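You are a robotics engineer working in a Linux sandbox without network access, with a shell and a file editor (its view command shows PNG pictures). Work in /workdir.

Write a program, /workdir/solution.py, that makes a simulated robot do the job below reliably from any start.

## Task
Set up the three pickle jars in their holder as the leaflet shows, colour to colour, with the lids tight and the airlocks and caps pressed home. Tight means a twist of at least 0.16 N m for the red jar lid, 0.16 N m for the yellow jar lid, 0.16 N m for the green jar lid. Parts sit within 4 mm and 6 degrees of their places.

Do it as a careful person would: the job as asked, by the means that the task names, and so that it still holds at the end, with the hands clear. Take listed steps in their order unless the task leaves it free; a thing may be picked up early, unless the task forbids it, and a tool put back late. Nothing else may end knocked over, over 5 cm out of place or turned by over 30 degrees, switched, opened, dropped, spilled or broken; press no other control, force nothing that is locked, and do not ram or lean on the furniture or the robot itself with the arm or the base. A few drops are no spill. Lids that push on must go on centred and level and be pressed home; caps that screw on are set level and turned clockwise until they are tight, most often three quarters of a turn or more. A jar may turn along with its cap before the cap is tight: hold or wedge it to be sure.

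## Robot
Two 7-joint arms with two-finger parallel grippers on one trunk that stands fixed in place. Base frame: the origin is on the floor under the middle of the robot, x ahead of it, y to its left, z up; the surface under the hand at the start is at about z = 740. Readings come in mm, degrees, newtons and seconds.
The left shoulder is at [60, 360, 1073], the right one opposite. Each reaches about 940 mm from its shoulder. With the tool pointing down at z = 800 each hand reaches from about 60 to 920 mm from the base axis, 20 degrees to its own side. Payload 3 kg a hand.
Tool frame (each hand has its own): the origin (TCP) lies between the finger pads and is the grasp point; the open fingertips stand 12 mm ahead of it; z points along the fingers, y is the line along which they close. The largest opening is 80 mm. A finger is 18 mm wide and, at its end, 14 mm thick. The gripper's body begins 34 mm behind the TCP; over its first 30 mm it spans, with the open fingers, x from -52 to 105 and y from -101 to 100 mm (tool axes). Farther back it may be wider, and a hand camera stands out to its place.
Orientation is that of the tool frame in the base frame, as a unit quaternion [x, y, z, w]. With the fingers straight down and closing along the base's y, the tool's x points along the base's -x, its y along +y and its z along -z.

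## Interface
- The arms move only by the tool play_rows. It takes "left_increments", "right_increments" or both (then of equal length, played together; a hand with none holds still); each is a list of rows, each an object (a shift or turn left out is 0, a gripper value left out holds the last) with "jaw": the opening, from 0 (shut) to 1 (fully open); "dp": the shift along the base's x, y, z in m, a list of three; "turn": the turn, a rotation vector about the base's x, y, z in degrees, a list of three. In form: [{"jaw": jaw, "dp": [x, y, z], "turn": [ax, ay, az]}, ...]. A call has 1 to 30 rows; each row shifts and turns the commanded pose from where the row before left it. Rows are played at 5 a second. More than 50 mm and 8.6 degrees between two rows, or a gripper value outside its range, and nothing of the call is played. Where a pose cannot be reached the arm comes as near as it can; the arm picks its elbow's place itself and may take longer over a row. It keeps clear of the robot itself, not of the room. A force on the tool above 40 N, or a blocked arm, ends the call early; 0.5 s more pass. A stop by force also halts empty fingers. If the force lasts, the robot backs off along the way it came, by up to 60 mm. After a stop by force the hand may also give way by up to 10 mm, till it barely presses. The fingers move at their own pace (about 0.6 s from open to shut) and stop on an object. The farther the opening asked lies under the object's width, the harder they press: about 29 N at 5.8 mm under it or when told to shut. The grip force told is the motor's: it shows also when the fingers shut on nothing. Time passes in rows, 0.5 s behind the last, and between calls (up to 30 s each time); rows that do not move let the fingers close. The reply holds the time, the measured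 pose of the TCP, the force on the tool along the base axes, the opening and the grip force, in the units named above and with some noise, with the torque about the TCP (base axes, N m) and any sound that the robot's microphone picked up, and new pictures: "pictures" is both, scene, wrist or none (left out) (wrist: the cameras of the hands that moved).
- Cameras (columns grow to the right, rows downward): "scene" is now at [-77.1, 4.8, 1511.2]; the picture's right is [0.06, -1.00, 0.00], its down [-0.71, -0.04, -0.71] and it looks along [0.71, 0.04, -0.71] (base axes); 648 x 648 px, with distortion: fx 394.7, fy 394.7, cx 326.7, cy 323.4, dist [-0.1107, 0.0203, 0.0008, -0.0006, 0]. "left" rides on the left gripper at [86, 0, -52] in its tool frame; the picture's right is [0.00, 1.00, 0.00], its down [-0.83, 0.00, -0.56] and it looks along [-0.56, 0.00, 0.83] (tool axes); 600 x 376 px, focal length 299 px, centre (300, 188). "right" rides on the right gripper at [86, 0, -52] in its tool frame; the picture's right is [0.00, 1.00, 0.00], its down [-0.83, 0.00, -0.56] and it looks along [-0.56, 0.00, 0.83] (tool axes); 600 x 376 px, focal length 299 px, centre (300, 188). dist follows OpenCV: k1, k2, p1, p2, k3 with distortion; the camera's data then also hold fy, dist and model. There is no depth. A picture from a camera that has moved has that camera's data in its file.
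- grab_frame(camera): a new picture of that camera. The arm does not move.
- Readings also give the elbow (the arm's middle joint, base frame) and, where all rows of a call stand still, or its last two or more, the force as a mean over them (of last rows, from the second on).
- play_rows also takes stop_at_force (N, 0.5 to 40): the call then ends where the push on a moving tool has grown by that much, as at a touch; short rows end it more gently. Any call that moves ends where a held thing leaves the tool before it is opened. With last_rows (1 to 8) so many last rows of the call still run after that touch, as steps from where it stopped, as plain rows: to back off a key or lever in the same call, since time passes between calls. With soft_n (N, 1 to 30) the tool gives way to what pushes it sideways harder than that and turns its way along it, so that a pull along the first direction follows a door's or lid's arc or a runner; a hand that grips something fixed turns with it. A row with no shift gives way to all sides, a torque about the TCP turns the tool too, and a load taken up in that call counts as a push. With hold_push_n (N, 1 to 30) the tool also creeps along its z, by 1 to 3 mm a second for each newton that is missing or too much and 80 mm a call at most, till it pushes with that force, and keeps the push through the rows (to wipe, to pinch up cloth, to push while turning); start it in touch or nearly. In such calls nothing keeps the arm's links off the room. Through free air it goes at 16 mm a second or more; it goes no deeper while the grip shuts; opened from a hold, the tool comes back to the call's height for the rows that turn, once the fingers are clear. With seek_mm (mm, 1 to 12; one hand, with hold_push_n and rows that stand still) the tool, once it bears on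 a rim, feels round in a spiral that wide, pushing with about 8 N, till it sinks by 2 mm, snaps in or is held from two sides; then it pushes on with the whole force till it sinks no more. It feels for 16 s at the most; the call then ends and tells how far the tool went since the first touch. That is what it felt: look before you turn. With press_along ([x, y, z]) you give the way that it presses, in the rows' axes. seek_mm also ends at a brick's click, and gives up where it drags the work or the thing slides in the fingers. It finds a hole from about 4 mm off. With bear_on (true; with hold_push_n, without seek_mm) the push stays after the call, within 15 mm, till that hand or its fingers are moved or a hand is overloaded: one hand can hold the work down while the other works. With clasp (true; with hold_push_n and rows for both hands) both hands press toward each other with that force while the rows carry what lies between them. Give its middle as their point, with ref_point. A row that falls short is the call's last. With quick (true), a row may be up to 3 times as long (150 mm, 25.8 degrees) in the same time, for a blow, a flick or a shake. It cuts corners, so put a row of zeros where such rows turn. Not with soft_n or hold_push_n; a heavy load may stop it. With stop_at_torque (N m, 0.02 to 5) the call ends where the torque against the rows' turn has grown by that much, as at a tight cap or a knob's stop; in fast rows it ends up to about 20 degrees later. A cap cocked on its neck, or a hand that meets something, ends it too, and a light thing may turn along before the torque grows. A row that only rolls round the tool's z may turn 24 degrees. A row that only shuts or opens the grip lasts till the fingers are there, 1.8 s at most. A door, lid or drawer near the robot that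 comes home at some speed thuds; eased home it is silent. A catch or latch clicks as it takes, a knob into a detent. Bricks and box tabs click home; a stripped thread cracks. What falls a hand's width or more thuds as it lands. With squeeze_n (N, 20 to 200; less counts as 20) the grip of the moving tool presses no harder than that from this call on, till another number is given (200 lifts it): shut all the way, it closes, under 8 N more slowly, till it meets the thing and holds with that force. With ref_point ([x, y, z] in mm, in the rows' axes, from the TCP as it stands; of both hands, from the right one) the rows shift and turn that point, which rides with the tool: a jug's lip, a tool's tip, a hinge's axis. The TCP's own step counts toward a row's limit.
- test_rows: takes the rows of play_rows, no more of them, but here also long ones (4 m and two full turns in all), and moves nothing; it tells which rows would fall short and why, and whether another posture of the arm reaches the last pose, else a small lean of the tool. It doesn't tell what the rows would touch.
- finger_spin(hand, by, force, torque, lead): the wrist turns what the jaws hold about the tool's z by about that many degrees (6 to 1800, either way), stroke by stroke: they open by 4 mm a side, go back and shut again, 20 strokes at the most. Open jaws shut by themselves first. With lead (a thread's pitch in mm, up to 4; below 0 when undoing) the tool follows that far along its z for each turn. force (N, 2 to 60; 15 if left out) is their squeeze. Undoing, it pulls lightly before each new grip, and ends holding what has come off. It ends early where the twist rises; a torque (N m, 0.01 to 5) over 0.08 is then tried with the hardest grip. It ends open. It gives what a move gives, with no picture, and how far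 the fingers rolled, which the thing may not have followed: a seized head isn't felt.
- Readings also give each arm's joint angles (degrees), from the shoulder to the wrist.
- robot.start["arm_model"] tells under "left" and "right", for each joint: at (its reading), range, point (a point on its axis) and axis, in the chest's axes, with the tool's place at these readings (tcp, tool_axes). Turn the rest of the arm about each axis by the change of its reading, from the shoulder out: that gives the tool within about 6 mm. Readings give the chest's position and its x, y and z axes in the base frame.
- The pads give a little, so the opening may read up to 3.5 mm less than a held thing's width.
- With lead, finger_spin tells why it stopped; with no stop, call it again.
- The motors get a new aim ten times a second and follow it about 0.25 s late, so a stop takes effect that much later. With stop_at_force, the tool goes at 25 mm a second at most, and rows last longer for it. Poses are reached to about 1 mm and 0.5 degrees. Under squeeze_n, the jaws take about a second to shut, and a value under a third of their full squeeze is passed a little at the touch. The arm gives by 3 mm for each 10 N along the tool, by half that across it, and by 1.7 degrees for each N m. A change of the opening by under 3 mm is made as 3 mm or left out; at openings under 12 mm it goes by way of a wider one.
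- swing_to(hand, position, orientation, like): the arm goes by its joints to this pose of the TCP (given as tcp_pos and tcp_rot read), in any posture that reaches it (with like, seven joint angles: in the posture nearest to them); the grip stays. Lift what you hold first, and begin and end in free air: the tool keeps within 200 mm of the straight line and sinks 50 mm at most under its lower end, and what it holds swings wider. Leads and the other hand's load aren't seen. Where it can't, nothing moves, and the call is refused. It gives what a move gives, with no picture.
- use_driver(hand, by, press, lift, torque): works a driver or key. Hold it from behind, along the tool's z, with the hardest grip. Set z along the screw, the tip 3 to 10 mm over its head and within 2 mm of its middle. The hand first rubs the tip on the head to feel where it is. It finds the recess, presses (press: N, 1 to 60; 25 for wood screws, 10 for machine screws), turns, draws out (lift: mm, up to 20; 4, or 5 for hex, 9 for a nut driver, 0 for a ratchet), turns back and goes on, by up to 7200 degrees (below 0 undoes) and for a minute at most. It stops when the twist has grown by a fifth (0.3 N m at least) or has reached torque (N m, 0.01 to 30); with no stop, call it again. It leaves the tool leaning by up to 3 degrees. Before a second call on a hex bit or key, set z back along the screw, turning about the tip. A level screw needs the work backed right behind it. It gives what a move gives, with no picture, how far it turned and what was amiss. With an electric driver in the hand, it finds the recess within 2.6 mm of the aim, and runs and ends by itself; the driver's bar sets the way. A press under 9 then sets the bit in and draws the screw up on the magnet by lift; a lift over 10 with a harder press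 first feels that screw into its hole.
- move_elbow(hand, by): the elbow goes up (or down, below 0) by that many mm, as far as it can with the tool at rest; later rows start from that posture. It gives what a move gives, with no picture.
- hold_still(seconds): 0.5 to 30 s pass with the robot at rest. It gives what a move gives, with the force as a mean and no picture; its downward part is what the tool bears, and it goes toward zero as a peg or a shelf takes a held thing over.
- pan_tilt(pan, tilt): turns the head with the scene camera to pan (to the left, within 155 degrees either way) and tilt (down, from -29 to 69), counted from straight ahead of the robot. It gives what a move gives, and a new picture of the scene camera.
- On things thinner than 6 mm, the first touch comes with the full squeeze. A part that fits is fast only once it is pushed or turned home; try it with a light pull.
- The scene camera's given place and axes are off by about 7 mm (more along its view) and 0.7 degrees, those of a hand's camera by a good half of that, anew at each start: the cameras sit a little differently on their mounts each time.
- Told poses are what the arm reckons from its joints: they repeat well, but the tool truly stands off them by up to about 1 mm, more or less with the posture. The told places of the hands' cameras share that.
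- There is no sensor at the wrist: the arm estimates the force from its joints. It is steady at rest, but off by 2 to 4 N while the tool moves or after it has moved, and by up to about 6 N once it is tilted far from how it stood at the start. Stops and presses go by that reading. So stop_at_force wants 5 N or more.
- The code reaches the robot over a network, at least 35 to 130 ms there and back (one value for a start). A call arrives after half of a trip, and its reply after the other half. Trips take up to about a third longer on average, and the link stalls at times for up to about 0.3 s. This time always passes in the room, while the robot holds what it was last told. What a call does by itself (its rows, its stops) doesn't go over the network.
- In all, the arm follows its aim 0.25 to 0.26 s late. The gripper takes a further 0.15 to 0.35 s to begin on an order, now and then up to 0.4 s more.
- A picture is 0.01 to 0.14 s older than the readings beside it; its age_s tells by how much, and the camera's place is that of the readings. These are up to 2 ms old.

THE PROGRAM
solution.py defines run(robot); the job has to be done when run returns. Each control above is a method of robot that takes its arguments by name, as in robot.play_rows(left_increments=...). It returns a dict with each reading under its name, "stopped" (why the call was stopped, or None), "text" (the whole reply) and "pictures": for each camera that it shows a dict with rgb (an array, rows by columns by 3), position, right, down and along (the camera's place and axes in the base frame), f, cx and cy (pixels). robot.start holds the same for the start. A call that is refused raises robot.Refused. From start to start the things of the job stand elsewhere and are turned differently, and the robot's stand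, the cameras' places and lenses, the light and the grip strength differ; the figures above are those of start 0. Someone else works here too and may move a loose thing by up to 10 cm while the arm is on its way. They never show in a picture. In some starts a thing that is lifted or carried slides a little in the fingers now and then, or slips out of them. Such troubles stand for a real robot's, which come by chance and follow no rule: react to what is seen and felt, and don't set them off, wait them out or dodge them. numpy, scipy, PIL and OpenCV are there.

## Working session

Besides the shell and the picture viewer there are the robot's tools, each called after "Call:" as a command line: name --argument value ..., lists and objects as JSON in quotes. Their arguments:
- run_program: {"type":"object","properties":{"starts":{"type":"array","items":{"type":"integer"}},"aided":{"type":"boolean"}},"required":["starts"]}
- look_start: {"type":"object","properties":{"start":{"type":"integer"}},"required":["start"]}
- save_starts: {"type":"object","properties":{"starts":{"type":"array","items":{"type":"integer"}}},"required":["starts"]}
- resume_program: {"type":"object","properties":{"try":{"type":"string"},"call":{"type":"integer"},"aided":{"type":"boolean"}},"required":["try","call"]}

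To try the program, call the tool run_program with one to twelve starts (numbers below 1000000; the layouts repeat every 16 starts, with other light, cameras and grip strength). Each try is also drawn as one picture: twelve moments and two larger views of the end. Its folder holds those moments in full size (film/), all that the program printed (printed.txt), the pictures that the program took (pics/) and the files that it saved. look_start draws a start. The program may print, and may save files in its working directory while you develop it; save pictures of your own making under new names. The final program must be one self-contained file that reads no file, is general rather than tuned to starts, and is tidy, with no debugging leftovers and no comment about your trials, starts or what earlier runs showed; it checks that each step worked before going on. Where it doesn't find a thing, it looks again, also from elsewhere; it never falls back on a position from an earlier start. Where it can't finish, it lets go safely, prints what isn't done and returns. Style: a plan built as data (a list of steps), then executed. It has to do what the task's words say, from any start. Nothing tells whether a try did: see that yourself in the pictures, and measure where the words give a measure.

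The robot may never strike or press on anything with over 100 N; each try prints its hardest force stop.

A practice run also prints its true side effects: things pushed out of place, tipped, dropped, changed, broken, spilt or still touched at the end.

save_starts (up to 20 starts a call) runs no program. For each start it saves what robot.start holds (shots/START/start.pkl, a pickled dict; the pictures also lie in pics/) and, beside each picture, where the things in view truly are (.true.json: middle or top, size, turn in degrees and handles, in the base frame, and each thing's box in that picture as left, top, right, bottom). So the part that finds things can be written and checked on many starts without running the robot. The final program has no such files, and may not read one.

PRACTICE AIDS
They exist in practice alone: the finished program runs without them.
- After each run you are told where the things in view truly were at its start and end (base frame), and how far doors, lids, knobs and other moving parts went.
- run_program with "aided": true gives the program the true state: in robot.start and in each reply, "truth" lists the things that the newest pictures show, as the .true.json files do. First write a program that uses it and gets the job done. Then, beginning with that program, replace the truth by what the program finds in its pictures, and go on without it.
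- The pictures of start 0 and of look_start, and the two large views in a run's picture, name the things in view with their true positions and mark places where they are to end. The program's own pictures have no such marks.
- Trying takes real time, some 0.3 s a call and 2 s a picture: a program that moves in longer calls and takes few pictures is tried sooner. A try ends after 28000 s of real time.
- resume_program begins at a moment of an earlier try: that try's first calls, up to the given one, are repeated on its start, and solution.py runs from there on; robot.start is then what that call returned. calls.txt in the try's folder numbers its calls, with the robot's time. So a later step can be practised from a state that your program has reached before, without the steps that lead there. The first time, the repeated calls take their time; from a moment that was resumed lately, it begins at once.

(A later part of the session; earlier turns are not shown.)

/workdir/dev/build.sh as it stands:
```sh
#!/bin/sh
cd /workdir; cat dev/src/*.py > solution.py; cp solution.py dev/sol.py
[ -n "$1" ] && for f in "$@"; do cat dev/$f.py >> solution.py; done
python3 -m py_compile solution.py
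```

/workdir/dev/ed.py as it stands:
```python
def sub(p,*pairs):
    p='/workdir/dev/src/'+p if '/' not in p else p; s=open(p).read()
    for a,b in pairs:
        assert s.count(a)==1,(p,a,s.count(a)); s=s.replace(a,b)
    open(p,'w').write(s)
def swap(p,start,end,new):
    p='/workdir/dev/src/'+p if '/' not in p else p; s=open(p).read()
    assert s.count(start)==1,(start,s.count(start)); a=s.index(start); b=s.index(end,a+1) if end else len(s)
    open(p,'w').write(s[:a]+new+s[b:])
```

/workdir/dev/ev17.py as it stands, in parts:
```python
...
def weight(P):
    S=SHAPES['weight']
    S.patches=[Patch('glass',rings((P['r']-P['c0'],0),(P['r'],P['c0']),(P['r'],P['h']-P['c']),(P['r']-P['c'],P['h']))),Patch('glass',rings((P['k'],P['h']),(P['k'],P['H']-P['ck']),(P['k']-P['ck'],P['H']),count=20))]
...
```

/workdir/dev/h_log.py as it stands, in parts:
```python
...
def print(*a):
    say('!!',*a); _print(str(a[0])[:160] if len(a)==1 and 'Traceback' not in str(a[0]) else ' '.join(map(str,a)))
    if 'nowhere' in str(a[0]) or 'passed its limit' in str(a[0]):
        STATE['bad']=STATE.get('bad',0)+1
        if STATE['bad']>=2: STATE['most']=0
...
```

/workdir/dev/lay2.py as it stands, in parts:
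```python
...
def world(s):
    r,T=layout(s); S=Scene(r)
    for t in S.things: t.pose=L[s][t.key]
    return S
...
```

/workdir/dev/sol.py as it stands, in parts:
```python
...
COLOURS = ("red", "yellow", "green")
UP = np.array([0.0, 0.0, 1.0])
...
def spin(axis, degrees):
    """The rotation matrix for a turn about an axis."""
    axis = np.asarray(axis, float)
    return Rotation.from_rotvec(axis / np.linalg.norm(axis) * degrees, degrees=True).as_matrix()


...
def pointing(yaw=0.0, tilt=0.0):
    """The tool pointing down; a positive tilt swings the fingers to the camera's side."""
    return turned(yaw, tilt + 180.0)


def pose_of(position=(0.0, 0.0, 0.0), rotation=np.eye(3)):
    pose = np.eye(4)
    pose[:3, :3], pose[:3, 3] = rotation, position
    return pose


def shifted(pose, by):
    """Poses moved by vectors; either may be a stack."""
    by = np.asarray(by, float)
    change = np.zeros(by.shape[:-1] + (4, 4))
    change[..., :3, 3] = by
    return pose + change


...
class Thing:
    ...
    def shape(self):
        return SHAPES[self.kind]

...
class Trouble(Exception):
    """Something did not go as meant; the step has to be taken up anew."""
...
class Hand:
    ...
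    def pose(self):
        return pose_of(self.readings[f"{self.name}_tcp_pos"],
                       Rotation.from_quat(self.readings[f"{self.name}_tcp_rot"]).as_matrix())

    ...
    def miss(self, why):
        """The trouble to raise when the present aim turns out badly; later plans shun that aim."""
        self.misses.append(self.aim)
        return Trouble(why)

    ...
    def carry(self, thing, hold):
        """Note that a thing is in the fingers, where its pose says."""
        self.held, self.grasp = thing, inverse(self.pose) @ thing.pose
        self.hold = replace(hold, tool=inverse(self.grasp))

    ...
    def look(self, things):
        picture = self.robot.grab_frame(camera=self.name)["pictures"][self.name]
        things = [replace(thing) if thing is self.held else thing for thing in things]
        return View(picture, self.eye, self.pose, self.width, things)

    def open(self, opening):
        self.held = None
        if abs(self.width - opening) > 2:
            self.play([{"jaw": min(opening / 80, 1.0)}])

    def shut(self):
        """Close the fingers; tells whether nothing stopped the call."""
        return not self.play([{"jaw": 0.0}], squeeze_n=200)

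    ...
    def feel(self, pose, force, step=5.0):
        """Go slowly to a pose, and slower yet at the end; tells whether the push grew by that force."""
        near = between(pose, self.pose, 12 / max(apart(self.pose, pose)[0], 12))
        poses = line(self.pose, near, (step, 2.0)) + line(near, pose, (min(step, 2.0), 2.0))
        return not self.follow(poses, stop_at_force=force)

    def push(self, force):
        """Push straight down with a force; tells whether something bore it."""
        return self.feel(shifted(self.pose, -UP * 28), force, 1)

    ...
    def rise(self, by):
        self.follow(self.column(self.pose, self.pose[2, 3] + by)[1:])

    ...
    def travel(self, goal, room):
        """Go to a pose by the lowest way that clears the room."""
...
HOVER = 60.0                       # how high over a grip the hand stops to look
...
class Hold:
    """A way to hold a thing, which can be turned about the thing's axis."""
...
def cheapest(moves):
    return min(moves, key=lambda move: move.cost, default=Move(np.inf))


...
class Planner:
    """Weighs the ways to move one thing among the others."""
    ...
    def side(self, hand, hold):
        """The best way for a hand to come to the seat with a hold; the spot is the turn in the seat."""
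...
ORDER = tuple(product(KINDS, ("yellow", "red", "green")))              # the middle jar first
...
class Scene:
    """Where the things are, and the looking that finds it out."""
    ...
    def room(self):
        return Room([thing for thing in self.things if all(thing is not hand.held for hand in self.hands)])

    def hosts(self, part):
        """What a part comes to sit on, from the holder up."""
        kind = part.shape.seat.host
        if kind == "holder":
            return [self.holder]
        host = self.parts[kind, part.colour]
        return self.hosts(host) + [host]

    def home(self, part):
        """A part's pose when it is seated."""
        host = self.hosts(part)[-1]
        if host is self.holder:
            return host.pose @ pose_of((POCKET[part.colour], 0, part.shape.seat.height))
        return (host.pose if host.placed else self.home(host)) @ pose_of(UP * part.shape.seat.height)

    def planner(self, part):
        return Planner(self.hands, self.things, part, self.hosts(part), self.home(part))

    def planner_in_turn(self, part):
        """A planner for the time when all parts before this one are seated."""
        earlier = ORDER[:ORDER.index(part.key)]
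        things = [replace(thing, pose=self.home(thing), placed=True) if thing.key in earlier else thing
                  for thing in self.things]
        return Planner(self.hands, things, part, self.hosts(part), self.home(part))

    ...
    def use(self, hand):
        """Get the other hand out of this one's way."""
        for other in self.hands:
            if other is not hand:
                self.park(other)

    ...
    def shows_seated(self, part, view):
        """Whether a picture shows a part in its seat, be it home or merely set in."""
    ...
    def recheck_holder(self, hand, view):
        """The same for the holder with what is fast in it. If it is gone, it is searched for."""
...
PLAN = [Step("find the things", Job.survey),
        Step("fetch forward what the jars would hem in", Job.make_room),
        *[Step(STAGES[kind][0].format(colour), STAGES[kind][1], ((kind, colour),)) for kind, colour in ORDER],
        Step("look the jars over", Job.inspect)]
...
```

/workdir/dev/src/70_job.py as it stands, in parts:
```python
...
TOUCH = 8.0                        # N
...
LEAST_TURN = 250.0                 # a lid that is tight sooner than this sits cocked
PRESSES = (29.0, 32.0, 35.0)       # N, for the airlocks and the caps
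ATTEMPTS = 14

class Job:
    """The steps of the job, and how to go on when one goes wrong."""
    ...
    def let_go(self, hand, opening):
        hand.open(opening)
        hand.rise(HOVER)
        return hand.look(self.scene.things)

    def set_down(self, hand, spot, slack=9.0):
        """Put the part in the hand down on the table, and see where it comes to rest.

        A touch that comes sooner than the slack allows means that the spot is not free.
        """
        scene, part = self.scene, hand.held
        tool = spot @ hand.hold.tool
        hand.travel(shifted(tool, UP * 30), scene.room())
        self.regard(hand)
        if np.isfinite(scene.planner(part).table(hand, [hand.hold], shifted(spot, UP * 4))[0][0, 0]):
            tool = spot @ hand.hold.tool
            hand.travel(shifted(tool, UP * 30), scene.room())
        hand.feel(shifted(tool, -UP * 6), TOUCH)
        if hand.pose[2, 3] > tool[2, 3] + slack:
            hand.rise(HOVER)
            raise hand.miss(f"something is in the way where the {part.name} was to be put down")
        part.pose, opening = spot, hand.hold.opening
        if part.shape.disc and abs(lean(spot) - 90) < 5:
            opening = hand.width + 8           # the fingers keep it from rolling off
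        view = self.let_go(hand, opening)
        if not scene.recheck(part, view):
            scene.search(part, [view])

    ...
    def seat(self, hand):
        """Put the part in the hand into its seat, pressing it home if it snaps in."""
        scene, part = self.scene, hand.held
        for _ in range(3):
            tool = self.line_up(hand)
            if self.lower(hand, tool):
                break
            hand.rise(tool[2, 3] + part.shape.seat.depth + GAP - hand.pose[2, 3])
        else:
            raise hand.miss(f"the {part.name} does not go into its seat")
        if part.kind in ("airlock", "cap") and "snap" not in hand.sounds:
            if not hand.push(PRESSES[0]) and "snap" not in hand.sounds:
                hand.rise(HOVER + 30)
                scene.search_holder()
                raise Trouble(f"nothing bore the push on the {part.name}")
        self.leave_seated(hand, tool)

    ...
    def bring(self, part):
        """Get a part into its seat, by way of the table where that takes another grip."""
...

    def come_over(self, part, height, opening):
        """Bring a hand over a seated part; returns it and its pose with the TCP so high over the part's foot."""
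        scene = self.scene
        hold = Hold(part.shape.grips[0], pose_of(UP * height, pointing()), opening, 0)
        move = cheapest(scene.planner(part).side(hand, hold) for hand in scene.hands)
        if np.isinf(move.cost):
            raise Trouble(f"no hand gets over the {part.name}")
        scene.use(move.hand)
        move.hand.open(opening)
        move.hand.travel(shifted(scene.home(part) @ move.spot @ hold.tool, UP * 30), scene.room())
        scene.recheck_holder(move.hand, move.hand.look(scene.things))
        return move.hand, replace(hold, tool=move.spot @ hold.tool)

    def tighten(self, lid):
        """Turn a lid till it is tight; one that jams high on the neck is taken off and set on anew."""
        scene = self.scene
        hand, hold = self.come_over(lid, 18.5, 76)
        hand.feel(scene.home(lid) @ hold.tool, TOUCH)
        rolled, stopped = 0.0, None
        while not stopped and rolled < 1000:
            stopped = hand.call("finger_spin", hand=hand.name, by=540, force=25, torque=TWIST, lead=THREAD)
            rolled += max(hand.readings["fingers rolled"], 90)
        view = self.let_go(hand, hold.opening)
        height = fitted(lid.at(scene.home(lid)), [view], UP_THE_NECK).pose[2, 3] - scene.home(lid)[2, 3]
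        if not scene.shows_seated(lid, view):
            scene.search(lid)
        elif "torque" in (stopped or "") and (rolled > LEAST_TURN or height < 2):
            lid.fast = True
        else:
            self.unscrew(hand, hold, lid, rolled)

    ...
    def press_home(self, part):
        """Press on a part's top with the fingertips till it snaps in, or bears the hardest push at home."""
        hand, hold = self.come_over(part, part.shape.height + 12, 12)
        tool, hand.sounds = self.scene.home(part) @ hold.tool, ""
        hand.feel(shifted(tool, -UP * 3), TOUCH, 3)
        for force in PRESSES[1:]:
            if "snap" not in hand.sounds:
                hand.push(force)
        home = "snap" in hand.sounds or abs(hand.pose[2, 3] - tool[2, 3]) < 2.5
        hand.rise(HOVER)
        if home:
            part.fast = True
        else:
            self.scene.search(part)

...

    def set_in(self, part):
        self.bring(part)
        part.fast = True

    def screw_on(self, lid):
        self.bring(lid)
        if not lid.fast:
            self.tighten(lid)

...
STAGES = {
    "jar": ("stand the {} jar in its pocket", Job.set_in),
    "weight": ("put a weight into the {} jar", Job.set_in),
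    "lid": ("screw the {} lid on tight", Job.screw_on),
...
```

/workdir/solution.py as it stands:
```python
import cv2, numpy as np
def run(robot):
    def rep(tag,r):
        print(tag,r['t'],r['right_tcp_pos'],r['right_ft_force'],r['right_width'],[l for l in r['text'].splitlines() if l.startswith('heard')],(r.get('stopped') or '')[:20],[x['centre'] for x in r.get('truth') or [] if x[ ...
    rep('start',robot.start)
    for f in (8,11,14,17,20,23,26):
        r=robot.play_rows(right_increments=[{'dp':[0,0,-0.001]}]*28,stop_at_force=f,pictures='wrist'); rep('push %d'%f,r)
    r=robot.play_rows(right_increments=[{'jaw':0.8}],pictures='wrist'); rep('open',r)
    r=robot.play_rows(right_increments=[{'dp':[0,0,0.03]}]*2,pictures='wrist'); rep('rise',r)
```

View /tmp/o.png

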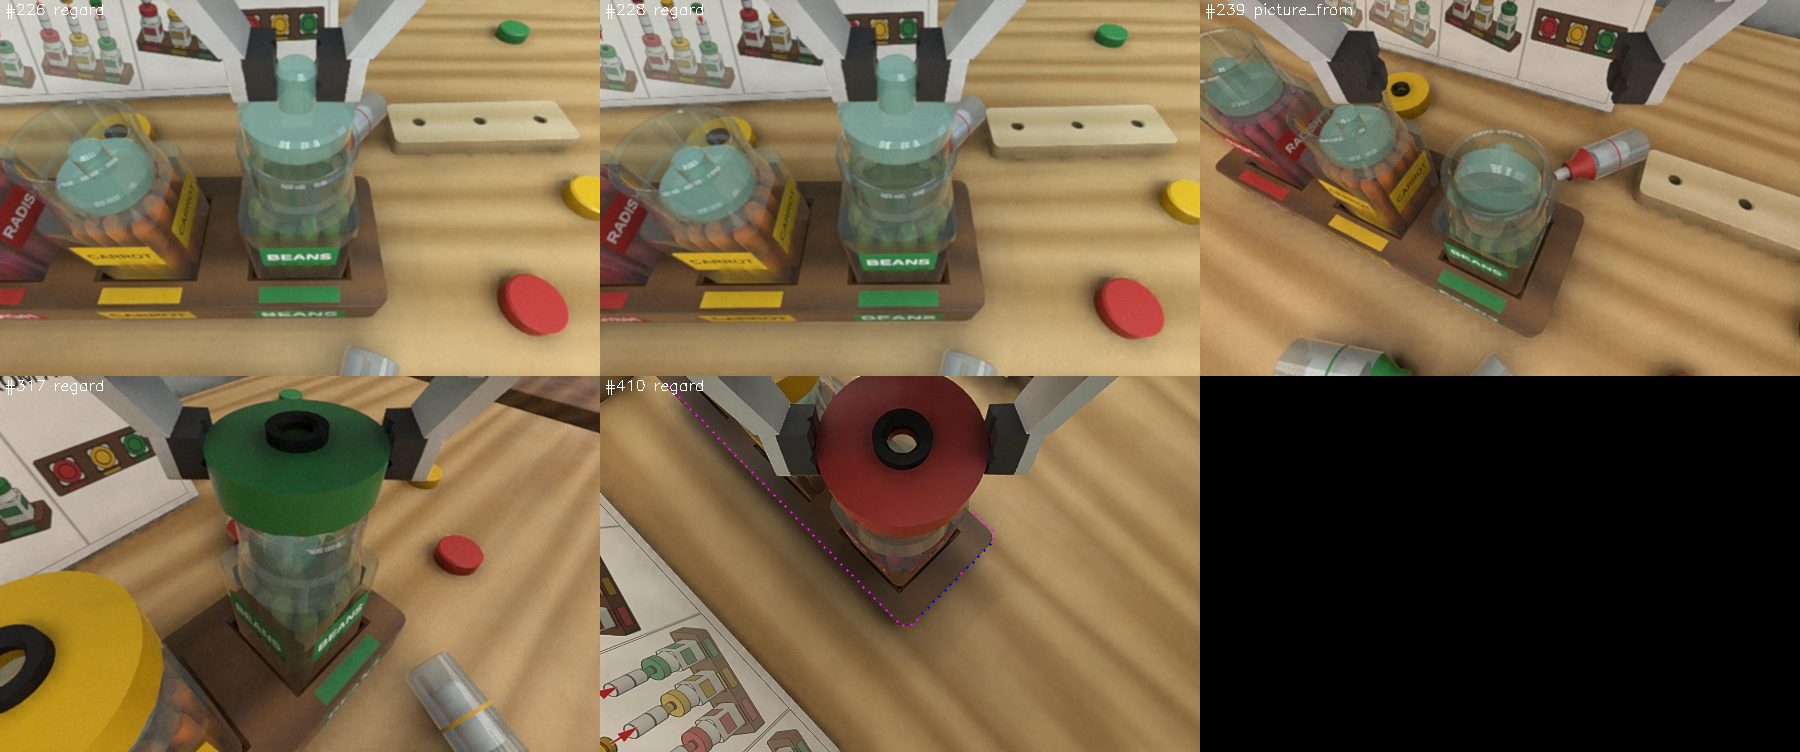

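```bash
cd /workdir; cat dev/src/50_planner.py; cat dev/ed.py; cat dev/mkresume.py | cut -c1-200
```

```text
# ---------------------------------------------------------------- choosing grips and ways

AZIMUTHS = np.arange(0, 360, 15)
AROUND = np.array([pose_of(rotation=turned(a)) for a in AZIMUTHS])
HOVER = 60.0                       # how high over a grip the hand stops to look
PLAY = 18.0                        # how much wider than a thing the fingers open for it
EASY = 3.0                         # the cost up to which a pose of the tool counts as easy
TOPPLE = 55.0                      # a lean from which a flat thing falls upright
DETOUR = 3.0                       # the cost of putting a thing down on its way
SHOVING = 32.0                     # the cost of pushing it to a better place
FUMBLE = 12.0                      # what each failed grip adds to the cost of another


@dataclass
class Hold:
    """A way to hold a thing, which can be turned about the thing's axis."""
    grip: Grip
    tool: np.ndarray               # the tool's pose in the thing's frame
    opening: float
    cost: float
    skew: float = 0.0              # how far the fingers stand from square to the thing

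    @property
    def slant(self):
        return 180 - lean(self.tool)

    def suits(self, pose):
        return self.grip.leans[0] <= lean(pose) <= self.grip.leans[1]

    def swept(self, points):
        """Where points of the thing get to, in the tool's frame: gripped askew, it swings square and slides."""
        grasp = inverse(self.tool)
        if not self.skew:
            return apply(grasp, points)
        about, slide = np.cross(grasp[:3, 2], grasp[:3, 2] * [1, 0, 1]), 28 * ramp(abs(self.skew), 35, 58)
        return np.concatenate([apply(grasp, points - UP * share * slide) @ spin(about, share * abs(self.skew)).T
                               for share in np.linspace(0, 1, 4)])


@dataclass
class Move:
    """Taking a thing with a hand and putting it into its seat (spot None) or down at a spot."""
    cost: float
    hand: Hand = None
    hold: Hold = None
    spot: np.ndarray = None


@dataclass
class Shove:
    """Pushing a thing along what it lies on, with the shut fingers."""
    cost: float
    hand: Hand
    start: np.ndarray              # the tool's pose behind the thing
    way: np.ndarray


def cheapest(moves):
    return min(moves, key=lambda move: move.cost, default=Move(np.inf))


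def bite(grip, tool):
    """Over how many mm of a grip the pads bear; their corners are rounded off."""
    axis = apply(inverse(tool), np.linspace(grip.low, grip.high, 41)[:, None] * UP)
    x, _, z = abs(axis - UP * grip.backs[0]).T
    return (grip.high - grip.low) * np.mean((x <= 9) & (z <= 10) & (x + z <= 15))


def square_holds(shape, sides=(0,), plays=(PLAY,)):
    """Holds straight across a thing; the fingertips stop short of the far end of each grip."""
    holds = []
    for grip, slant, side, play in product(shape.grips, range(-175, 181, 5), sides, plays):
        for back in grip.backs if abs(slant) <= grip.slant else ():
            rotation = pointing(side, slant)
            overhang = 1.5 + abs(rotation[2]) @ [9, 0, 12]
            height = grip.low + overhang if abs(slant) <= 90 else grip.high - overhang
            tool = pose_of(UP * height - back * rotation[:, 2], rotation)
            cost = (grip.cost + 0.4 * (back - grip.backs[0]) + 0.12 * (PLAY - play)
                    + 0.045 * max(slant, 0) * (slant < 70) + 0.5 * max(7 - bite(grip, tool), 0) ** 2)
            holds.append(Hold(grip, tool, grip.width + play, cost))
    return [hold for hold in holds if hold.cost < 12]


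def skewed_holds(shape):
    """Holds aslant over a lying airlock, for where there is no room for the hand across it."""
    heights = np.linspace(0, shape.height, 91)
    radii = np.interp(heights, *np.transpose(AIRLOCK_PROFILE)[::-1])
    outline = np.concatenate([np.c_[0 * radii, share * radii, heights] for share in np.linspace(-1, 1, 17)])
    holds = []
    for middle, way, skew, side in product((49, 57, 65, 73), (-90, 90), range(-70, 71, 5), (0, 5, 10)):
        along, across = ((outline - UP * middle) @ (pointing(0, way) @ turned(skew))[:, :2]).T
        for tilt, back in product(range(-40, 41, 10), (0, 3, 6)):
            cosine, sine = np.cos(np.radians(tilt)), abs(np.sin(np.radians(tilt)))
            between_pads = across[abs(along) < 9 / cosine + 2]
            span, offset = np.ptp(between_pads), (between_pads.min() + between_pads.max()) / 2
            if skew and span < 75 and abs(offset) < 12 and back + 9 * sine < 9 * cosine:
                rotation = pointing(side, way) @ turned(skew, tilt)
                holds.append(Hold(shape.grips[0], pose_of(UP * middle + rotation @ (0, offset, -back), rotation),
                                  min(5 * np.ceil(span / 5) + 10, 80),
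                                  0.5 + 0.035 * abs(skew) + 0.3 * back + 0.05 * abs(middle - 61), skew))
    return holds


def face_holds(shape):
    """Holds by the two faces of a flat thing that stands on its edge."""
    grip = Grip(shape.disc, 0, shape.disc, final=False, leans=(50, 130))
    holds = []
    for way, skew, tilt in product((-90, 90), range(-45, 46, 15), range(-40, 41, 10)):
        rotation = pointing(0, way) @ turned(90 + skew, tilt)
        span = (shape.disc + 2 * shape.girth * abs(np.sin(np.radians(skew))) * 0.6) / np.cos(np.radians(skew))
        place = UP * shape.disc / 2 - (shape.girth - 7) * rotation[:, 2]
        holds.append(Hold(grip, pose_of(place, rotation), min(5 * np.ceil(span / 5) + 25, 80),
                          1.5 + 0.04 * abs(skew) + 0.02 * abs(tilt)))
    return holds


@cache
def holds_of(kind, thorough=False):
    shape = SHAPES[kind]
    if not thorough:
        return square_holds(shape)
    odd = skewed_holds(shape) if kind == "airlock" else face_holds(shape) if shape.disc else []
    return square_holds(shape, (0, 5, 10), (PLAY, 10)) + odd


class Planner:
    """Weighs the ways to move one thing among the others."""

    def __init__(self, hands, things, thing, hosts, home):
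        self.hands, self.thing, self.holder, self.home = hands, thing, hosts[0], home
        self.others = [other for other in things if other.key != thing.key]
        self.around = Room([other for other in self.others if other.key not in {host.key for host in hosts[1:]}
                            or not other.placed])

    def costs(self, hand, tools, openings, room, lift):
        """How awkward each pose of the tool is (infinite: impossible), and the joint angles for it."""
        arm = hand.arm
        tilt = np.degrees(np.arccos(np.clip(-tools[:, 2, 2], -1, 1)))
        stretch = np.maximum(arm.stretch(tools), arm.stretch(shifted(tools, UP * lift)))
        tips = tools[:, 2, 3] - 9 * abs(tools[:, 2, 0]) - (openings / 2 + 14) * abs(tools[:, 2, 1]) + 12 * tools[:, 2, 2]
        costs = (tilt / 40) ** 2 + 3 * ramp(stretch, 690, 718) ** 2
        costs += 3 * ramp(-hand.side * (tools[:, 1, 3] - arm.WRIST[1] * tools[:, 1, 2]), 120, 300)
        for miss in hand.misses:
            costs += 4 * ((np.linalg.norm((tools - miss)[:, :3, 3], axis=1) < 90)
                          & ((tools * miss)[:, :3, :3].sum((1, 2)) > 1 + 2 * np.cos(np.radians(25))))
        costs[(tilt > 67) | (stretch > 718) | (tips < TABLE + 1)] = np.inf
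        for opening in np.unique(openings):
            some = np.flatnonzero(np.isfinite(costs) & (openings == opening))
            costs[some] += self.around.tightness(apply(tools[some], finger_points(opening)))
        some = np.flatnonzero(np.isfinite(costs))
        for part in np.array_split(some, len(some) // 400 + 1):
            costs[part] += room.tightness(apply(tools[part], BODY_POINTS))
        some = np.flatnonzero(np.isfinite(costs))
        angles = np.zeros((len(tools), 7))
        if len(some):
            angles[some], missed = arm.solve(tools[some])
            leeway = arm.leeway(angles[some])
            costs[some] += np.where((missed > 1.5) | (leeway < 5), np.inf, 3 * ramp(-leeway, -20, -5))
            limbs = arm.limbs(angles[some])
            costs[some] += room.tightness(limbs, LIMB_RADIUS) + 2 * ~room.clear(limbs, LIMB_RADIUS + 30)
        return costs, angles

    def table(self, hand, holds, pose, lift=HOVER, blind=6.0):
        """The cost and the joint angles of each hold, from each side, with the thing at a pose.

        A jar is told by its labels, so a hold from which the camera sees none costs extra.
        A lying one has to be taken nearly square to its faces.
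        """
        tools = (pose @ AROUND @ np.array([hold.tool for hold in holds])[:, None]).reshape(-1, 4, 4)
        openings = np.repeat([hold.opening for hold in holds], len(AROUND))
        costs, angles = self.costs(hand, tools, openings, Room(self.others + [self.thing.at(pose)]), lift)
        if self.thing.kind == "jar":
            sight = apply(inverse(pose), apply(shifted(tools, UP * lift), CAMERA[None])[:, 0]) - 58 * UP
            costs += blind * ramp((29 - abs(sight[:, :2]).max(1)) / np.linalg.norm(sight, axis=1), -0.34, -0.22)
            if lean(pose) > 30:
                squareness = abs(tools[:, :3, 1] @ pose[:3, :2]).max(1)
                costs += np.where(squareness > 0.96, 100 * (1 - squareness), np.inf)
        for k in np.flatnonzero(np.isfinite(costs)):
            costs[k] += self.jostling(holds[k // len(AROUND)], tools[k])
        return costs.reshape(len(holds), -1), angles.reshape(len(holds), -1, 7)

    def jostling(self, hold, tool):
        """The cost of what a thing pushes aside as it swings square in the fingers."""
        if not hold.skew:
            return 0.0
        core = apply(tool, hold.swept(np.linspace(10, self.thing.shape.height, 9)[:, None] * UP))
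        core[:, 2] = np.maximum(core[:, 2], TABLE + 16)
        return 40 * np.mean(~self.around.clear(core[:, None], 16))

    def seating(self, hand, holds):
        """The same for the thing in its seat, where the camera should face the holder's marks."""
        costs, angles = self.table(hand, holds, self.home, self.thing.shape.seat.depth + 25, blind=40.0)
        cameras = (self.home @ AROUND @ np.array([hold.tool for hold in holds])[:, None])[..., :3, 0]
        along, across = np.moveaxis(cameras @ self.holder.pose[:3, :2], -1, 0)
        return costs + 0.8 * abs(along) + 0.2 * (1 + across), angles

    def pairing(self, hand, holds, take, put, spot=None):
        """The best hold and sides for a take and a put, both given as tables."""
        (take_costs, take_angles), (put_costs, put_angles) = take, put
        totals = (take_costs[:, :, None] + put_costs[:, None] + np.array([hold.cost for hold in holds])[:, None, None]
                  + 0.25 * abs(take_angles[:, :, None, 6] - put_angles[:, None, :, 6])
                  + 0.1 * abs(take_angles[:, :, None, 6] - hand.angles[6]))
        if not self.thing.shape.round and spot is None:
            totals[:, (AZIMUTHS[:, None] - AZIMUTHS) % 90 > 0] = np.inf
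        best, taken, put = np.unravel_index(np.argmin(totals), totals.shape)
        return Move(totals.min(), hand, replace(holds[best], tool=AROUND[taken] @ holds[best].tool),
                    None if spot is None else spot @ AROUND[put] @ AROUND[taken].T)

    @cached_property
    def seatings(self):
        """For each hand: the holds with which it can seat the thing, and their table."""
        holds = [hold for hold in holds_of(self.thing.kind)
                 if hold.grip.final and hold.slant < self.thing.shape.seat.slant + 1]
        return self.usable(holds, lambda hand: self.seating(hand, holds), len(holds))

    @cached_property
    def takes(self):
        """For each hand: the best holds with which it can take the thing, and their table."""
        for thorough in (False, True):
            holds = [hold for hold in holds_of(self.thing.kind, thorough) if hold.suits(self.thing.pose)]
            takes = self.usable(holds, lambda hand: self.table(hand, holds, self.thing.pose), 150)
            if self.least(takes) < EASY:
                break
        return takes

    def usable(self, holds, table, most):
        usable = []
        for hand in self.hands:
            costs, angles = table(hand)
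            totals = costs.min(1) + [hold.cost for hold in holds]
            best = np.argsort(totals)[:min(most, np.isfinite(totals).sum())]
            if len(best):
                usable.append((hand, [holds[k] for k in best], (costs[best], angles[best])))
        return usable

    @staticmethod
    def least(takes):
        return min((costs[0].min() + holds[0].cost for _, holds, (costs, _) in takes), default=np.inf)

    @property
    def difficulty(self):
        """The cost of taking the thing at all."""
        return self.least(self.takes)

    def straight(self, start):
        """The best move from a pose straight into the seat."""
        return cheapest(self.pairing(hand, holds, self.table(hand, holds, start), put)
                        for hand, holds, put in self.seatings if holds[0].suits(start))

    def relay(self, spot):
        """The best move from where the thing lies to a pose on the table."""
        return cheapest(self.pairing(hand, holds, take, self.table(hand, holds, spot), spot)
                        for hand, holds, take in self.takes)

    def spots(self):
        """Free places on the table in easy reach, those on the thing's way first."""
        grid = corners(range(380, 720, 20), range(-460, 461, 20), (TABLE + 1,))
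        crowding = Room(self.others).tightness(grid[:, None], 30 + 0.7 * self.thing.shape.radius)
        way = sum(np.linalg.norm(grid[:, :2] - end[:2], axis=1) for end in (self.thing.middle, self.home[:3, 3]))
        costs = crowding + way / 150 + np.linalg.norm(grid[:, :2] - (480, 0), axis=1) / 200
        costs += 4 * ramp(-np.linalg.norm(self.holder.points[:, None, :2] - grid[:, :2], axis=2).min(0), -130, -60)
        for miss in (miss for hand in self.hands for miss in hand.misses):
            costs += 4 * (np.linalg.norm(grid[:, :2] - miss[:2, 3], axis=1) < 90)
        return spaced(grid[np.argsort(costs)[:np.isfinite(costs).sum()], :2], 90)[:10]

    def detour(self, later=None):
        """The best move to a spot from where the thing can be seated, as things will stand later."""
        shape, best = self.thing.shape, Move(np.inf)
        if not self.takes:
            return best
        rest = shape.rests[0]
        for xy in self.spots():
            for yaw in range(0, 360, 45) if rest else (heading(self.holder.pose[:3, 0]),):
                spot = shape.resting(xy, turned(yaw, rest))
                onward = (later or self).straight(spot).cost + DETOUR
                if onward + self.difficulty < best.cost:
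                    move = self.relay(spot)
                    best = cheapest([best, replace(move, cost=move.cost + onward)])
            if best.cost < self.difficulty + DETOUR + 6:
                break
        return best

    def setting_at(self, tilt):
        """The best move that sets the thing down at a lean, from where it has yet to be righted."""
        best = Move(np.inf)
        for xy in self.spots():
            best = cheapest([best] + [self.relay(self.thing.shape.resting(xy, turned(yaw, tilt)))
                                      for yaw in range(0, 360, 45)])
            if best.cost < self.difficulty + 8:
                break
        return replace(best, cost=best.cost + DETOUR + tilt / 15)

    def outlook(self, by):
        """The cost of what a thing meets when it is pushed so far, and of how hemmed in it ends."""
        thing, end = self.thing, self.thing.middle + by
        core = thing.middle + 0.6 * (thing.points - thing.middle)
        core[:, 2] = np.maximum(core[:, 2], TABLE + 2)
        met = np.mean([~self.around.clear(core[:, None] + share * by, 0) for share in (0.25, 0.5, 0.75, 1)])
        spaces = ((thing.shape.radius + 15, TABLE + 1), (70, TABLE + 110), (120, TABLE + 160))
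        hemmed = sum(not self.around.clear(np.r_[end[:2], z][None], margin) for margin, z in spaces)
        reach = min(np.linalg.norm((end - hand.arm.shoulder)[:2]) for hand in self.hands)
        rolling = thing.shape.round and 45 < lean(thing.pose) < 135
        return (150 * met + 3 * hemmed + 12 * ramp(reach, 650, 950) + 20 * ramp(abs(end[1]), 450, 600)
                + 20 * ramp(-end[0], -400, -280) + np.linalg.norm(by) / 60
                + 3 * rolling * np.linalg.norm(np.cross(thing.pose[:3, 2], by)) / np.linalg.norm(by))

    def shove(self):
        """The best push that takes the thing out of a tight corner."""
        thing, fingers, best = self.thing, finger_points(0), Move(np.inf)
        rooms = Room(self.others + [thing]), Room(self.others)
        tools = np.array([pose_of(rotation=pointing(yaw, tilt)) @ pose_of(-12 * UP)
                          for yaw, tilt in product(range(0, 360, 30), range(-60, 61, 15))])
        floor = max(thing.points[:, 2].min(), TABLE) + 2.5
        tools = shifted(tools, UP * (floor - apply(tools, fingers)[..., 2].min(1, keepdims=True)))
        pushes = [(self.outlook(turned(yaw)[:, 0] * far), yaw, far) for yaw, far in product(AZIMUTHS, (50, 100, 150))]
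        for outlook, yaw, far in sorted(pushes):
            if SHOVING + outlook > min(best.cost, SHOVING + 30):
                break
            ahead, aside = turned(yaw)[:, :2].T
            behind = ((thing.middle - thing.points) @ ahead).max() + 20
            asides = np.repeat((0, -8, 8), len(tools))
            starts = shifted(np.tile(tools, (3, 1, 1)),
                             thing.middle * [1, 1, 0] - behind * ahead + asides[:, None] * aside)
            way = ahead * (far + 10)
            for hand in self.hands:
                costs = SHOVING + outlook + abs(asides) / 8 + rooms[0].tightness(apply(starts, fingers))
                for share in np.linspace(0, 1, far // 25 + 1):
                    some = np.flatnonzero(costs < best.cost)
                    tools_on_way = shifted(starts[some], share * way)
                    awkward = self.costs(hand, tools_on_way, np.zeros(len(some)), rooms[int(share > 0)], HOVER)[0]
                    costs[some] += awkward / (far // 25 + 1)
                if costs.min() < best.cost:
                    best = Shove(costs.min(), hand, starts[np.argmin(costs)], way)
        return best

    def choose(self):
        """The best next move on the thing's way to its seat."""
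        tilt, best = lean(self.thing.pose), self.straight(self.thing.pose)
        if best.cost > 7:
            best = cheapest([best, self.detour()])
        if best.cost > 10 and self.takes and self.thing.shape.disc and 10 < tilt < 150:
            best = cheapest([best, self.setting_at(min(TOPPLE, tilt))])
        for rest in dict.fromkeys((90, nearest_rest(self.thing))):
            if np.isinf(best.cost) and self.takes and tilt > 45:
                best = self.setting_at(rest)
        best = replace(best, cost=best.cost + FUMBLE * self.thing.fumbles)
        return cheapest([best, self.shove()]) if best.cost > SHOVING + 6 and self.seatings else best

    def put_away(self, hand, hold):
        """The best move that puts the thing down as it is held."""
        moves = []
        for (later, rest), xy in product(enumerate(self.thing.shape.rests), self.spots()[:4]):
            for yaw in range(0, 360, 45) if rest % 180 else (0,):
                spot = self.thing.shape.resting(xy, turned(yaw, rest))
                costs = self.table(hand, [hold], shifted(spot, UP * 4))[0][0]
                moves.append(Move(costs.min() + DETOUR * later, hand, hold, spot @ AROUND[np.argmin(costs)]))
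        return cheapest(moves)

    def side(self, hand, hold):
        """The best way for a hand to come to the seat with a hold; the spot is the turn in the seat."""
        costs, angles = self.seating(hand, [hold])
        costs = costs[0] + 0.25 * abs(angles[0, :, 6] - hand.angles[6]) + 0.5 * hand.parked
        if not self.thing.shape.round:
            costs[AZIMUTHS % 90 > 0] = np.inf
        return Move(costs.min(), hand, hold, AROUND[np.argmin(costs)])
def sub(p,*pairs):
    p='/workdir/dev/src/'+p if '/' not in p else p; s=open(p).read()
    for a,b in pairs:
        assert s.count(a)==1,(p,a,s.count(a)); s=s.replace(a,b)
    open(p,'w').write(s)
def swap(p,start,end,new):
    p='/workdir/dev/src/'+p if '/' not in p else p; s=open(p).read()
    assert s.count(start)==1,(start,s.count(start)); a=s.index(start); b=s.index(end,a+1) if end else len(s)
    open(p,'w').write(s[:a]+new+s[b:])
# python3 dev/mkresume.py RUN START N  -> dev/h_resume.py that takes up the state of the view at call N (resume at N-1)
import sys,pickle,glob
run,start,n=sys.argv[1],int(sys.argv[2]),int(sys.argv[3])
D=pickle.load(open(glob.glob(f'/workdir/runs/{run}*/log.pkl')[0],'rb')); d=[d for d in D['views'] if d['n']==n][0]
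S=pickle.load(open(f'/workdir/shots/{start}/start.pkl','rb')); S.pop('pictures',None)
pickle.dump((D['eyes'],d['things'],S),open('/workdir/dev/resume.pkl','wb'))
open('/workdir/dev/h_resume.py','w').write('''
import base64
_eyes,_things,STATE['start']=pickle.loads(base64.b64decode(%r))
STATE['n']=%d
def _survey(S):
    for h in S.hands: h.eye.mount,h.eye.table=_eyes[h.name]
    for t in S.things:
        t.pose,t.placed=_things[t.key]; t.fast=t.placed
    for k in ORDER:
        if S.parts[k].placed: S.parts[k].pose=S.home(S.parts[k])
Scene.survey=_survey
'''%(__import__('base64').b64encode(pickle.dumps((D['eyes'],d['things'],S))),n-1))
```

```bash
cd /workdir/dev; cp -r src bak/src_c9a; sh build.sh h_log >/dev/null 2>&1 || (cd ..; sh dev/build.sh h_log); cat lay2.py | head -40; cat > ev39.py <<'E'
from lay2 import *
for s in range(16):
    S=world(s)
    out=[]
    base=S.holder.pose.copy()
    for d in ((0,0),(100,0),(70,70),(70,-70),(-100,0)):
        S.holder.pose=shifted(base,(*d,0))
        for k in ORDER: S.parts[k].pose=S.home(S.parts[k]); S.parts[k].placed=True
        row=[]
        for kind,h,o in (('lid',18.5,76),('cap',25,12)):
            w=0
            for c in COLOURS:
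                p=S.parts[kind,c]; hold=Hold(p.shape.grips[0],pose_of(UP*h,pointing()),o,0)
                P=S.planner_in_turn(p) if kind=='cap' else Planner(S.hands,[t for t in S.things if t.kind not in('airlock','cap')],p,S.hosts(p),S.home(p))
                w=max(w,cheapest(P.side(hand,hold) for hand in S.hands).cost)
            row.append('%.1f'%w)
        out.append('/'.join(row))
    print(s,base[:2,3].round(),out)
E
python3 ev39.py
```

```text
from sol import *
import pickle,sys
from ev7 import layout
from ev3 import sheet
L=pickle.load(open('/workdir/dev/layouts.pkl','rb'))
def world(s):
    r,T=layout(s); S=Scene(r)
    for t in S.things: t.pose=L[s][t.key]
    return S
COL={'red':(220,30,30),'yellow':(210,180,0),'green':(20,150,40),None:(90,90,90)}
def plan_view(S,k=0.42,extra=()):
    im=np.full((int(760*k),int(1150*k),3),255,np.uint8)
    px=lambda P:np.c_[(620-P[:,1])*k,(1100-P[:,0])*k].astype(np.int32)
    for t in S.things:
        if t.pose is None: continue
        c=(120,160,220) if t.kind=='weight' else COL[t.colour]
        cv2.polylines(im,[cv2.convexHull(px(t.points))],True,c,1,cv2.LINE_AA)
        if t.kind=='airlock': cv2.circle(im,tuple(int(x) for x in px(t.pose[None,:3,3])[0]),2,(0,0,0),-1)
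    for P in extra: cv2.polylines(im,[cv2.convexHull(px(P))],True,(0,0,255),1,cv2.LINE_AA)
    return im
if __name__=='__main__':
    ims=[]
    for s in range(16):
        im=plan_view(world(s)); cv2.putText(im,str(s),(4,18),0,.7,(0,0,0),2); im[-1]=0; im[:,-1]=0; ims.append(im)
    sheet(ims,4)
0 [563.  -9.] ['0.7/0.3', '0.8/1.2', '0.7/0.3', '0.8/0.5', '0.7/0.3']
1 [678. -28.] ['0.8/0.0', '1.6/2.7', '0.8/0.0', '0.8/0.2', '0.8/0.1']
2 [689.  70.] ['0.7/0.0', '3.0/inf', '0.8/0.1', '1.1/1.8', '0.7/0.1']
3 [767. 111.] ['1.1/0.9', 'inf/inf', 'inf/inf', 'inf/inf', '1.0/0.4']
4 [640. 120.] ['0.7/0.1', '0.8/0.1', '0.8/0.0', '0.7/0.1', '0.7/0.1']
5 [689.  69.] ['0.8/0.1', '3.3/inf', '0.8/0.1', '0.9/1.9', '0.8/0.1']
6 [780.  67.] ['1.9/inf', 'inf/inf', 'inf/inf', 'inf/inf', '0.6/0.1']
7 [643.  45.] ['0.8/0.1', '0.8/0.1', '0.8/0.0', '0.8/0.1', '0.8/0.1']
8 [712. 133.] ['0.7/0.1', 'inf/inf', '0.7/0.1', '2.0/inf', '0.7/0.1']
9 [713.  95.] ['0.8/0.1', 'inf/inf', '0.8/0.6', '2.2/inf', '0.7/0.1']
10 [620. -11.] ['0.7/0.1', '0.7/0.1', '0.7/0.1', '0.7/0.1', '0.7/0.1']
11 [759.  14.] ['0.8/0.9', 'inf/inf', 'inf/inf', 'inf/inf', '0.7/0.1']
12 [648.  -8.] ['0.7/0.1', '0.8/0.3', '0.7/0.0', '0.8/0.0', '0.7/0.1']
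13 [631. -13.] ['0.7/0.1', '0.7/0.1', '0.7/0.0', '0.7/0.1', '0.7/0.1']
14 [659. 171.] ['0.8/0.1', '0.8/0.1', '0.8/0.0', '0.8/0.1', '0.8/0.1']
15 [635. 173.] ['0.8/0.3', '1.8/inf', '0.8/0.4', '1.0/1.8', '0.7/0.3']
```

```bash
cd /workdir/dev; cat > /tmp/e.py <<'E'
import sys; sys.path.insert(0,'/workdir/dev')
from ed import *
sub('70_job.py',
('''PRESSES = (29.0, 32.0, 35.0)       # N, for the airlocks and the caps
''','''PUSH = {"airlock": 29.0, "cap": 16.0}      # N, in the fingers; under more, a cap slides up and catches on them
PRESSES = (29.0, 35.0)             # N, with the fingertips
'''),
('''        if part.kind in ("airlock", "cap") and "snap" not in hand.sounds:
            if not hand.push(PRESSES[0]) and''','''        if part.kind in PUSH and "snap" not in hand.sounds:
            if not hand.push(PUSH[part.kind]) and'''),
('''        scene, part = self.scene, hand.held
        part.pose, part.placed, part.fast = tool @ hand.grasp, True, "snap" in hand.sounds
        view = self.let_go(hand, hand.hold.opening)
        if not (part.fast or part.kind == "airlock" or scene.shows_seated(part, view)):
''','''        scene, part, snapped = self.scene, hand.held, "snap" in hand.sounds
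        part.pose, part.placed, part.fast = tool @ hand.grasp, True, snapped or part.kind == "weight"
        view = self.let_go(hand, hand.hold.opening)
        if not (snapped or part.kind == "airlock" or scene.shows_seated(part, view)):
'''),
('self.come_over(lid, 18.5, 76)','self.come_over(lid, 6.5, 76)'),
('''        hand, hold = self.come_over(part, part.shape.height + 12, 12)''','''        hand, hold = self.come_over(part, part.shape.height, 12, (0, -20, 20))'''),
('for force in PRESSES[1:]:','for force in PRESSES:'),
('''    def tighten(self, lid):''','''    def lay_flat(self, weight):
        """Shut the fingers just over a jar's mouth: a weight that fell in on edge stands out, and is lifted off."""
        hand, hold = self.come_over(weight, 35, 48)
        hand.feel(self.scene.home(weight) @ hold.tool, TOUCH)
        hand.shut()
        if hand.width > weight.shape.disc + 4:
            self.let_go(hand, hold.opening)
            raise hand.miss(f"the {weight.name} does not lie flat in its jar")
        weight.placed = weight.fast = hand.width < 4
        if not weight.placed:
            weight.pose = hand.pose @ pose_of((0, -weight.shape.disc / 2, 25), spin((1, 0, 0), -90))
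            hand.carry(weight, hold)
        hand.rise(HOVER)

    def tighten(self, lid):'''),
('''    def screw_on(self, lid):''','''    def put_in(self, weight):
        self.bring(weight)
        if not weight.fast:
            self.lay_flat(weight)

    def screw_on(self, lid):'''),
('''    def set_in(self, part):
        self.bring(part)
        part.fast = True
''','''    def stand_in(self, jar):
        self.bring(jar)
        jar.fast = True
'''),
('''pocket", Job.set_in)''','''pocket", Job.stand_in)'''),
('''jar", Job.set_in)''','''jar", Job.put_in)'''),
)
swap('70_job.py','    def come_over(','    def lay_flat','''    def come_over(self, part, height, opening, slants=(0,)):
        """Bring a hand over a seated part; returns it, and a hold with the fingertips so high over the part's foot."""
        scene = self.scene
        tools = [pose_of(UP * height, pointing(0, slant)) @ pose_of((9 * np.sign(slant), 0, -12)) for slant in slants]
        move = cheapest(scene.planner(part).side(hand, Hold(part.shape.grips[0], tool, opening, 0))
                        for hand, tool in product(scene.hands, tools))
        if np.isinf(move.cost):
            raise Trouble(f"no hand gets over the {part.name}")
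        hand, hold = move.hand, replace(move.hold, tool=move.spot @ move.hold.tool)
        scene.use(hand)
        hand.open(opening)
        hand.travel(shifted(scene.home(part) @ hold.tool, UP * 30), scene.room())
        scene.recheck_holder(hand, hand.look(scene.things))
        return hand, hold

''')
E
python3 /tmp/e.py; cd ..; sh dev/build.sh h_log; cat dev/moved.py; python3 dev/moved.py $(ls runs | grep -E '^02[3-8]' | tr '\n' ' ') 2>&1 | cut -c1-200 | tail -50
```

```text
# when did things move (truth in the logged views) while not held
from lg import *
for r in sys.argv[1:]:
    last={}
    for v in load(r):
        for x in v.truth or []:
            if 'weight' in x['name']: continue
            c=np.array(x['centre']); w=x['name'].split(); key=(w[-1],w[0] if w[-1]!='holder' else None)
            if x['name'] in last:
                n,c0,y0,held=last[x['name']]
                d=np.linalg.norm(c-c0)
                if 2.5<d and not held and v.held!=key and d<130 and (w[-1]=='holder' or c0[2]<802 and c[2]<802): print(r,x['name'],'#%d..%d'%(n,v.n),c0,'->',c,y0,x['yaw'],v.tag[-2:])
            last[x['name']]=(v.n,c,x['yaw'],v.held==key)
Traceback (most recent call last):
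  File "/workdir/dev/moved.py", line 5, in <module>
    for v in load(r):
             ~~~~^^^
  File "/workdir/dev/lg.py", line 6, in load
    f=glob.glob(f'/workdir/runs/{run}*/log.pkl')[0]; D=pickle.load(open(f,'rb')); eyes={}
      ~~~~~~~~~~~~~~~~~~~~~~~~~~~~~~~~~~~~~~~~~~^^^
IndexError: list index out of range
```

```bash
cd /workdir/dev; python3 moved.py $(ls ../runs/02[3-8]*/log.pkl | cut -d/ -f3 | tr '\n' ' ') 2>&1 | grep -i holder | cut -c1-200 | tail -30; ls ../shots | tr '\n' ' '
```

```text
025_start123 oak jar holder #112..119 [761.  14. 757.] -> [753.  15. 757.] -91.0 -95.0 ['set_down', 'regard']
026_start132 oak jar holder #111..119 [640. 120. 757.] -> [637. 123. 757.] -90.0 -91.0 ['set_down', 'regard']
028_start148 oak jar holder #111..119 [640. 120. 757.] -> [636. 123. 757.] -90.0 -91.0 ['set_down', 'regard']
0 1 10 1003 1009 102 104 105 106 108 109 11 113 115 12 13 14 15 16 19 2 20 25 3 35 4 41 5 6 7 8 9 
```

Call:
save_starts --starts '[154]'

```text
shots/154: start.pkl, pics/000_scene.true.json, pics/000_right.true.json, pics/000_left.true.json
```

```bash
cd /workdir; python3 dev/mkresume.py 028_start154 154 239; cat > dev/h_x.py <<'E'

_sv=Scene.survey
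def _sv2(S):
    _sv(S); w=S.parts['weight','green']; w.pose=S.home(w); w.placed=True; w.fast=False
Scene.survey=_sv2
PLAN[1:2]=[]
PUSH['airlock']=6.0; PUSH['cap']=6.0
E
sh dev/build.sh h_log h_resume h_x; python3 -c "import solution"
```

```text
(no output)
```

Call:
resume_program --try "028_start154" --call 238 --aided true

```text
start 154: the program ran to its end; ended at 1914 s after 597 calls; force stops 0; side effects: none; picture: runs/032_start154/film.png
truly, at the start (base frame, mm): oak jar holder middle [622.0, -10.0, 757.0], turned -91.0 degrees; red label jar middle [508.0, 159.0, 799.0], turned -106.0 degrees; glass weight middle [489.0, 333.0, 753.0], turned -119.0 degrees; yellow label jar middle [649.0, 457.0, 799.0], turned -92.0 degrees; glass weight middle [438.0, 38.0, 753.0], turned 136.0 degrees; green label jar middle [635.0, 269.0, 799.0], turned -34.0 degrees; glass weight middle [730.0, 255.0, 753.0], turned 128.0 degrees; red jar lid middle [518.0, -440.0, 750.0], turned 113.0 degrees; red airlock middle [734.0, -154.0, 756.0], turned -40.0 degrees; red airlock cap middle [576.0, -261.0, 746.0], turned 149.0 degrees; yellow jar lid middle [735.0, 62.0, 750.0], turned -165.0 degrees; yellow airlock middle [505.0, -131.0, 756.0], turned -21.0 degrees; yellow airlock cap middle [658.0, -350.0, 746.0], turned 97.0 degrees; green jar lid middle [482.0, -230.0, 750.0], turned 149.0 degrees; green airlock middle [504.0, -59.0, 756.0], turned 105.0 degrees; green airlock cap middle [915.0, -393.0, 746.0], turned 121.0 degrees
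truly, at the end (base frame, mm): oak jar holder middle [622.0, -10.0, 757.0], turned -91.0 degrees; red label jar middle [624.0, 84.0, 808.0], turned -91.0 degrees; glass weight middle [625.0, -108.0, 846.0], turned -68.0 degrees; yellow label jar middle [622.0, -10.0, 808.0], turned -91.0 degrees; glass weight middle [622.0, -10.0, 846.0], turned 120.0 degrees; green label jar middle [620.0, -105.0, 808.0], turned -91.0 degrees; glass weight middle [624.0, 84.0, 846.0], turned 113.0 degrees; red jar lid middle [624.0, 84.0, 865.0], turned 69.0 degrees; red airlock middle [624.0, 84.0, 908.0], turned 28.0 degrees; red airlock cap middle [624.0, 84.0, 950.0], turned -153.0 degrees; yellow jar lid middle [622.0, -10.0, 865.0], turned 118.0 degrees; yellow airlock middle [622.0, -10.0, 908.0], turned -46.0 degrees; yellow airlock cap middle [622.0, -10.0, 950.0], turned 126.0 degrees; green jar lid middle [619.0, -105.0, 866.0], turned 95.0 degrees; green airlock middle [619.0, -105.0, 909.0], turned -49.0 degrees; green airlock cap middle [619.0, -105.0, 952.0], turned 135.0 degrees
All three jars are set up.
cpu 140 views 96 calls 835 t 1913.6
```

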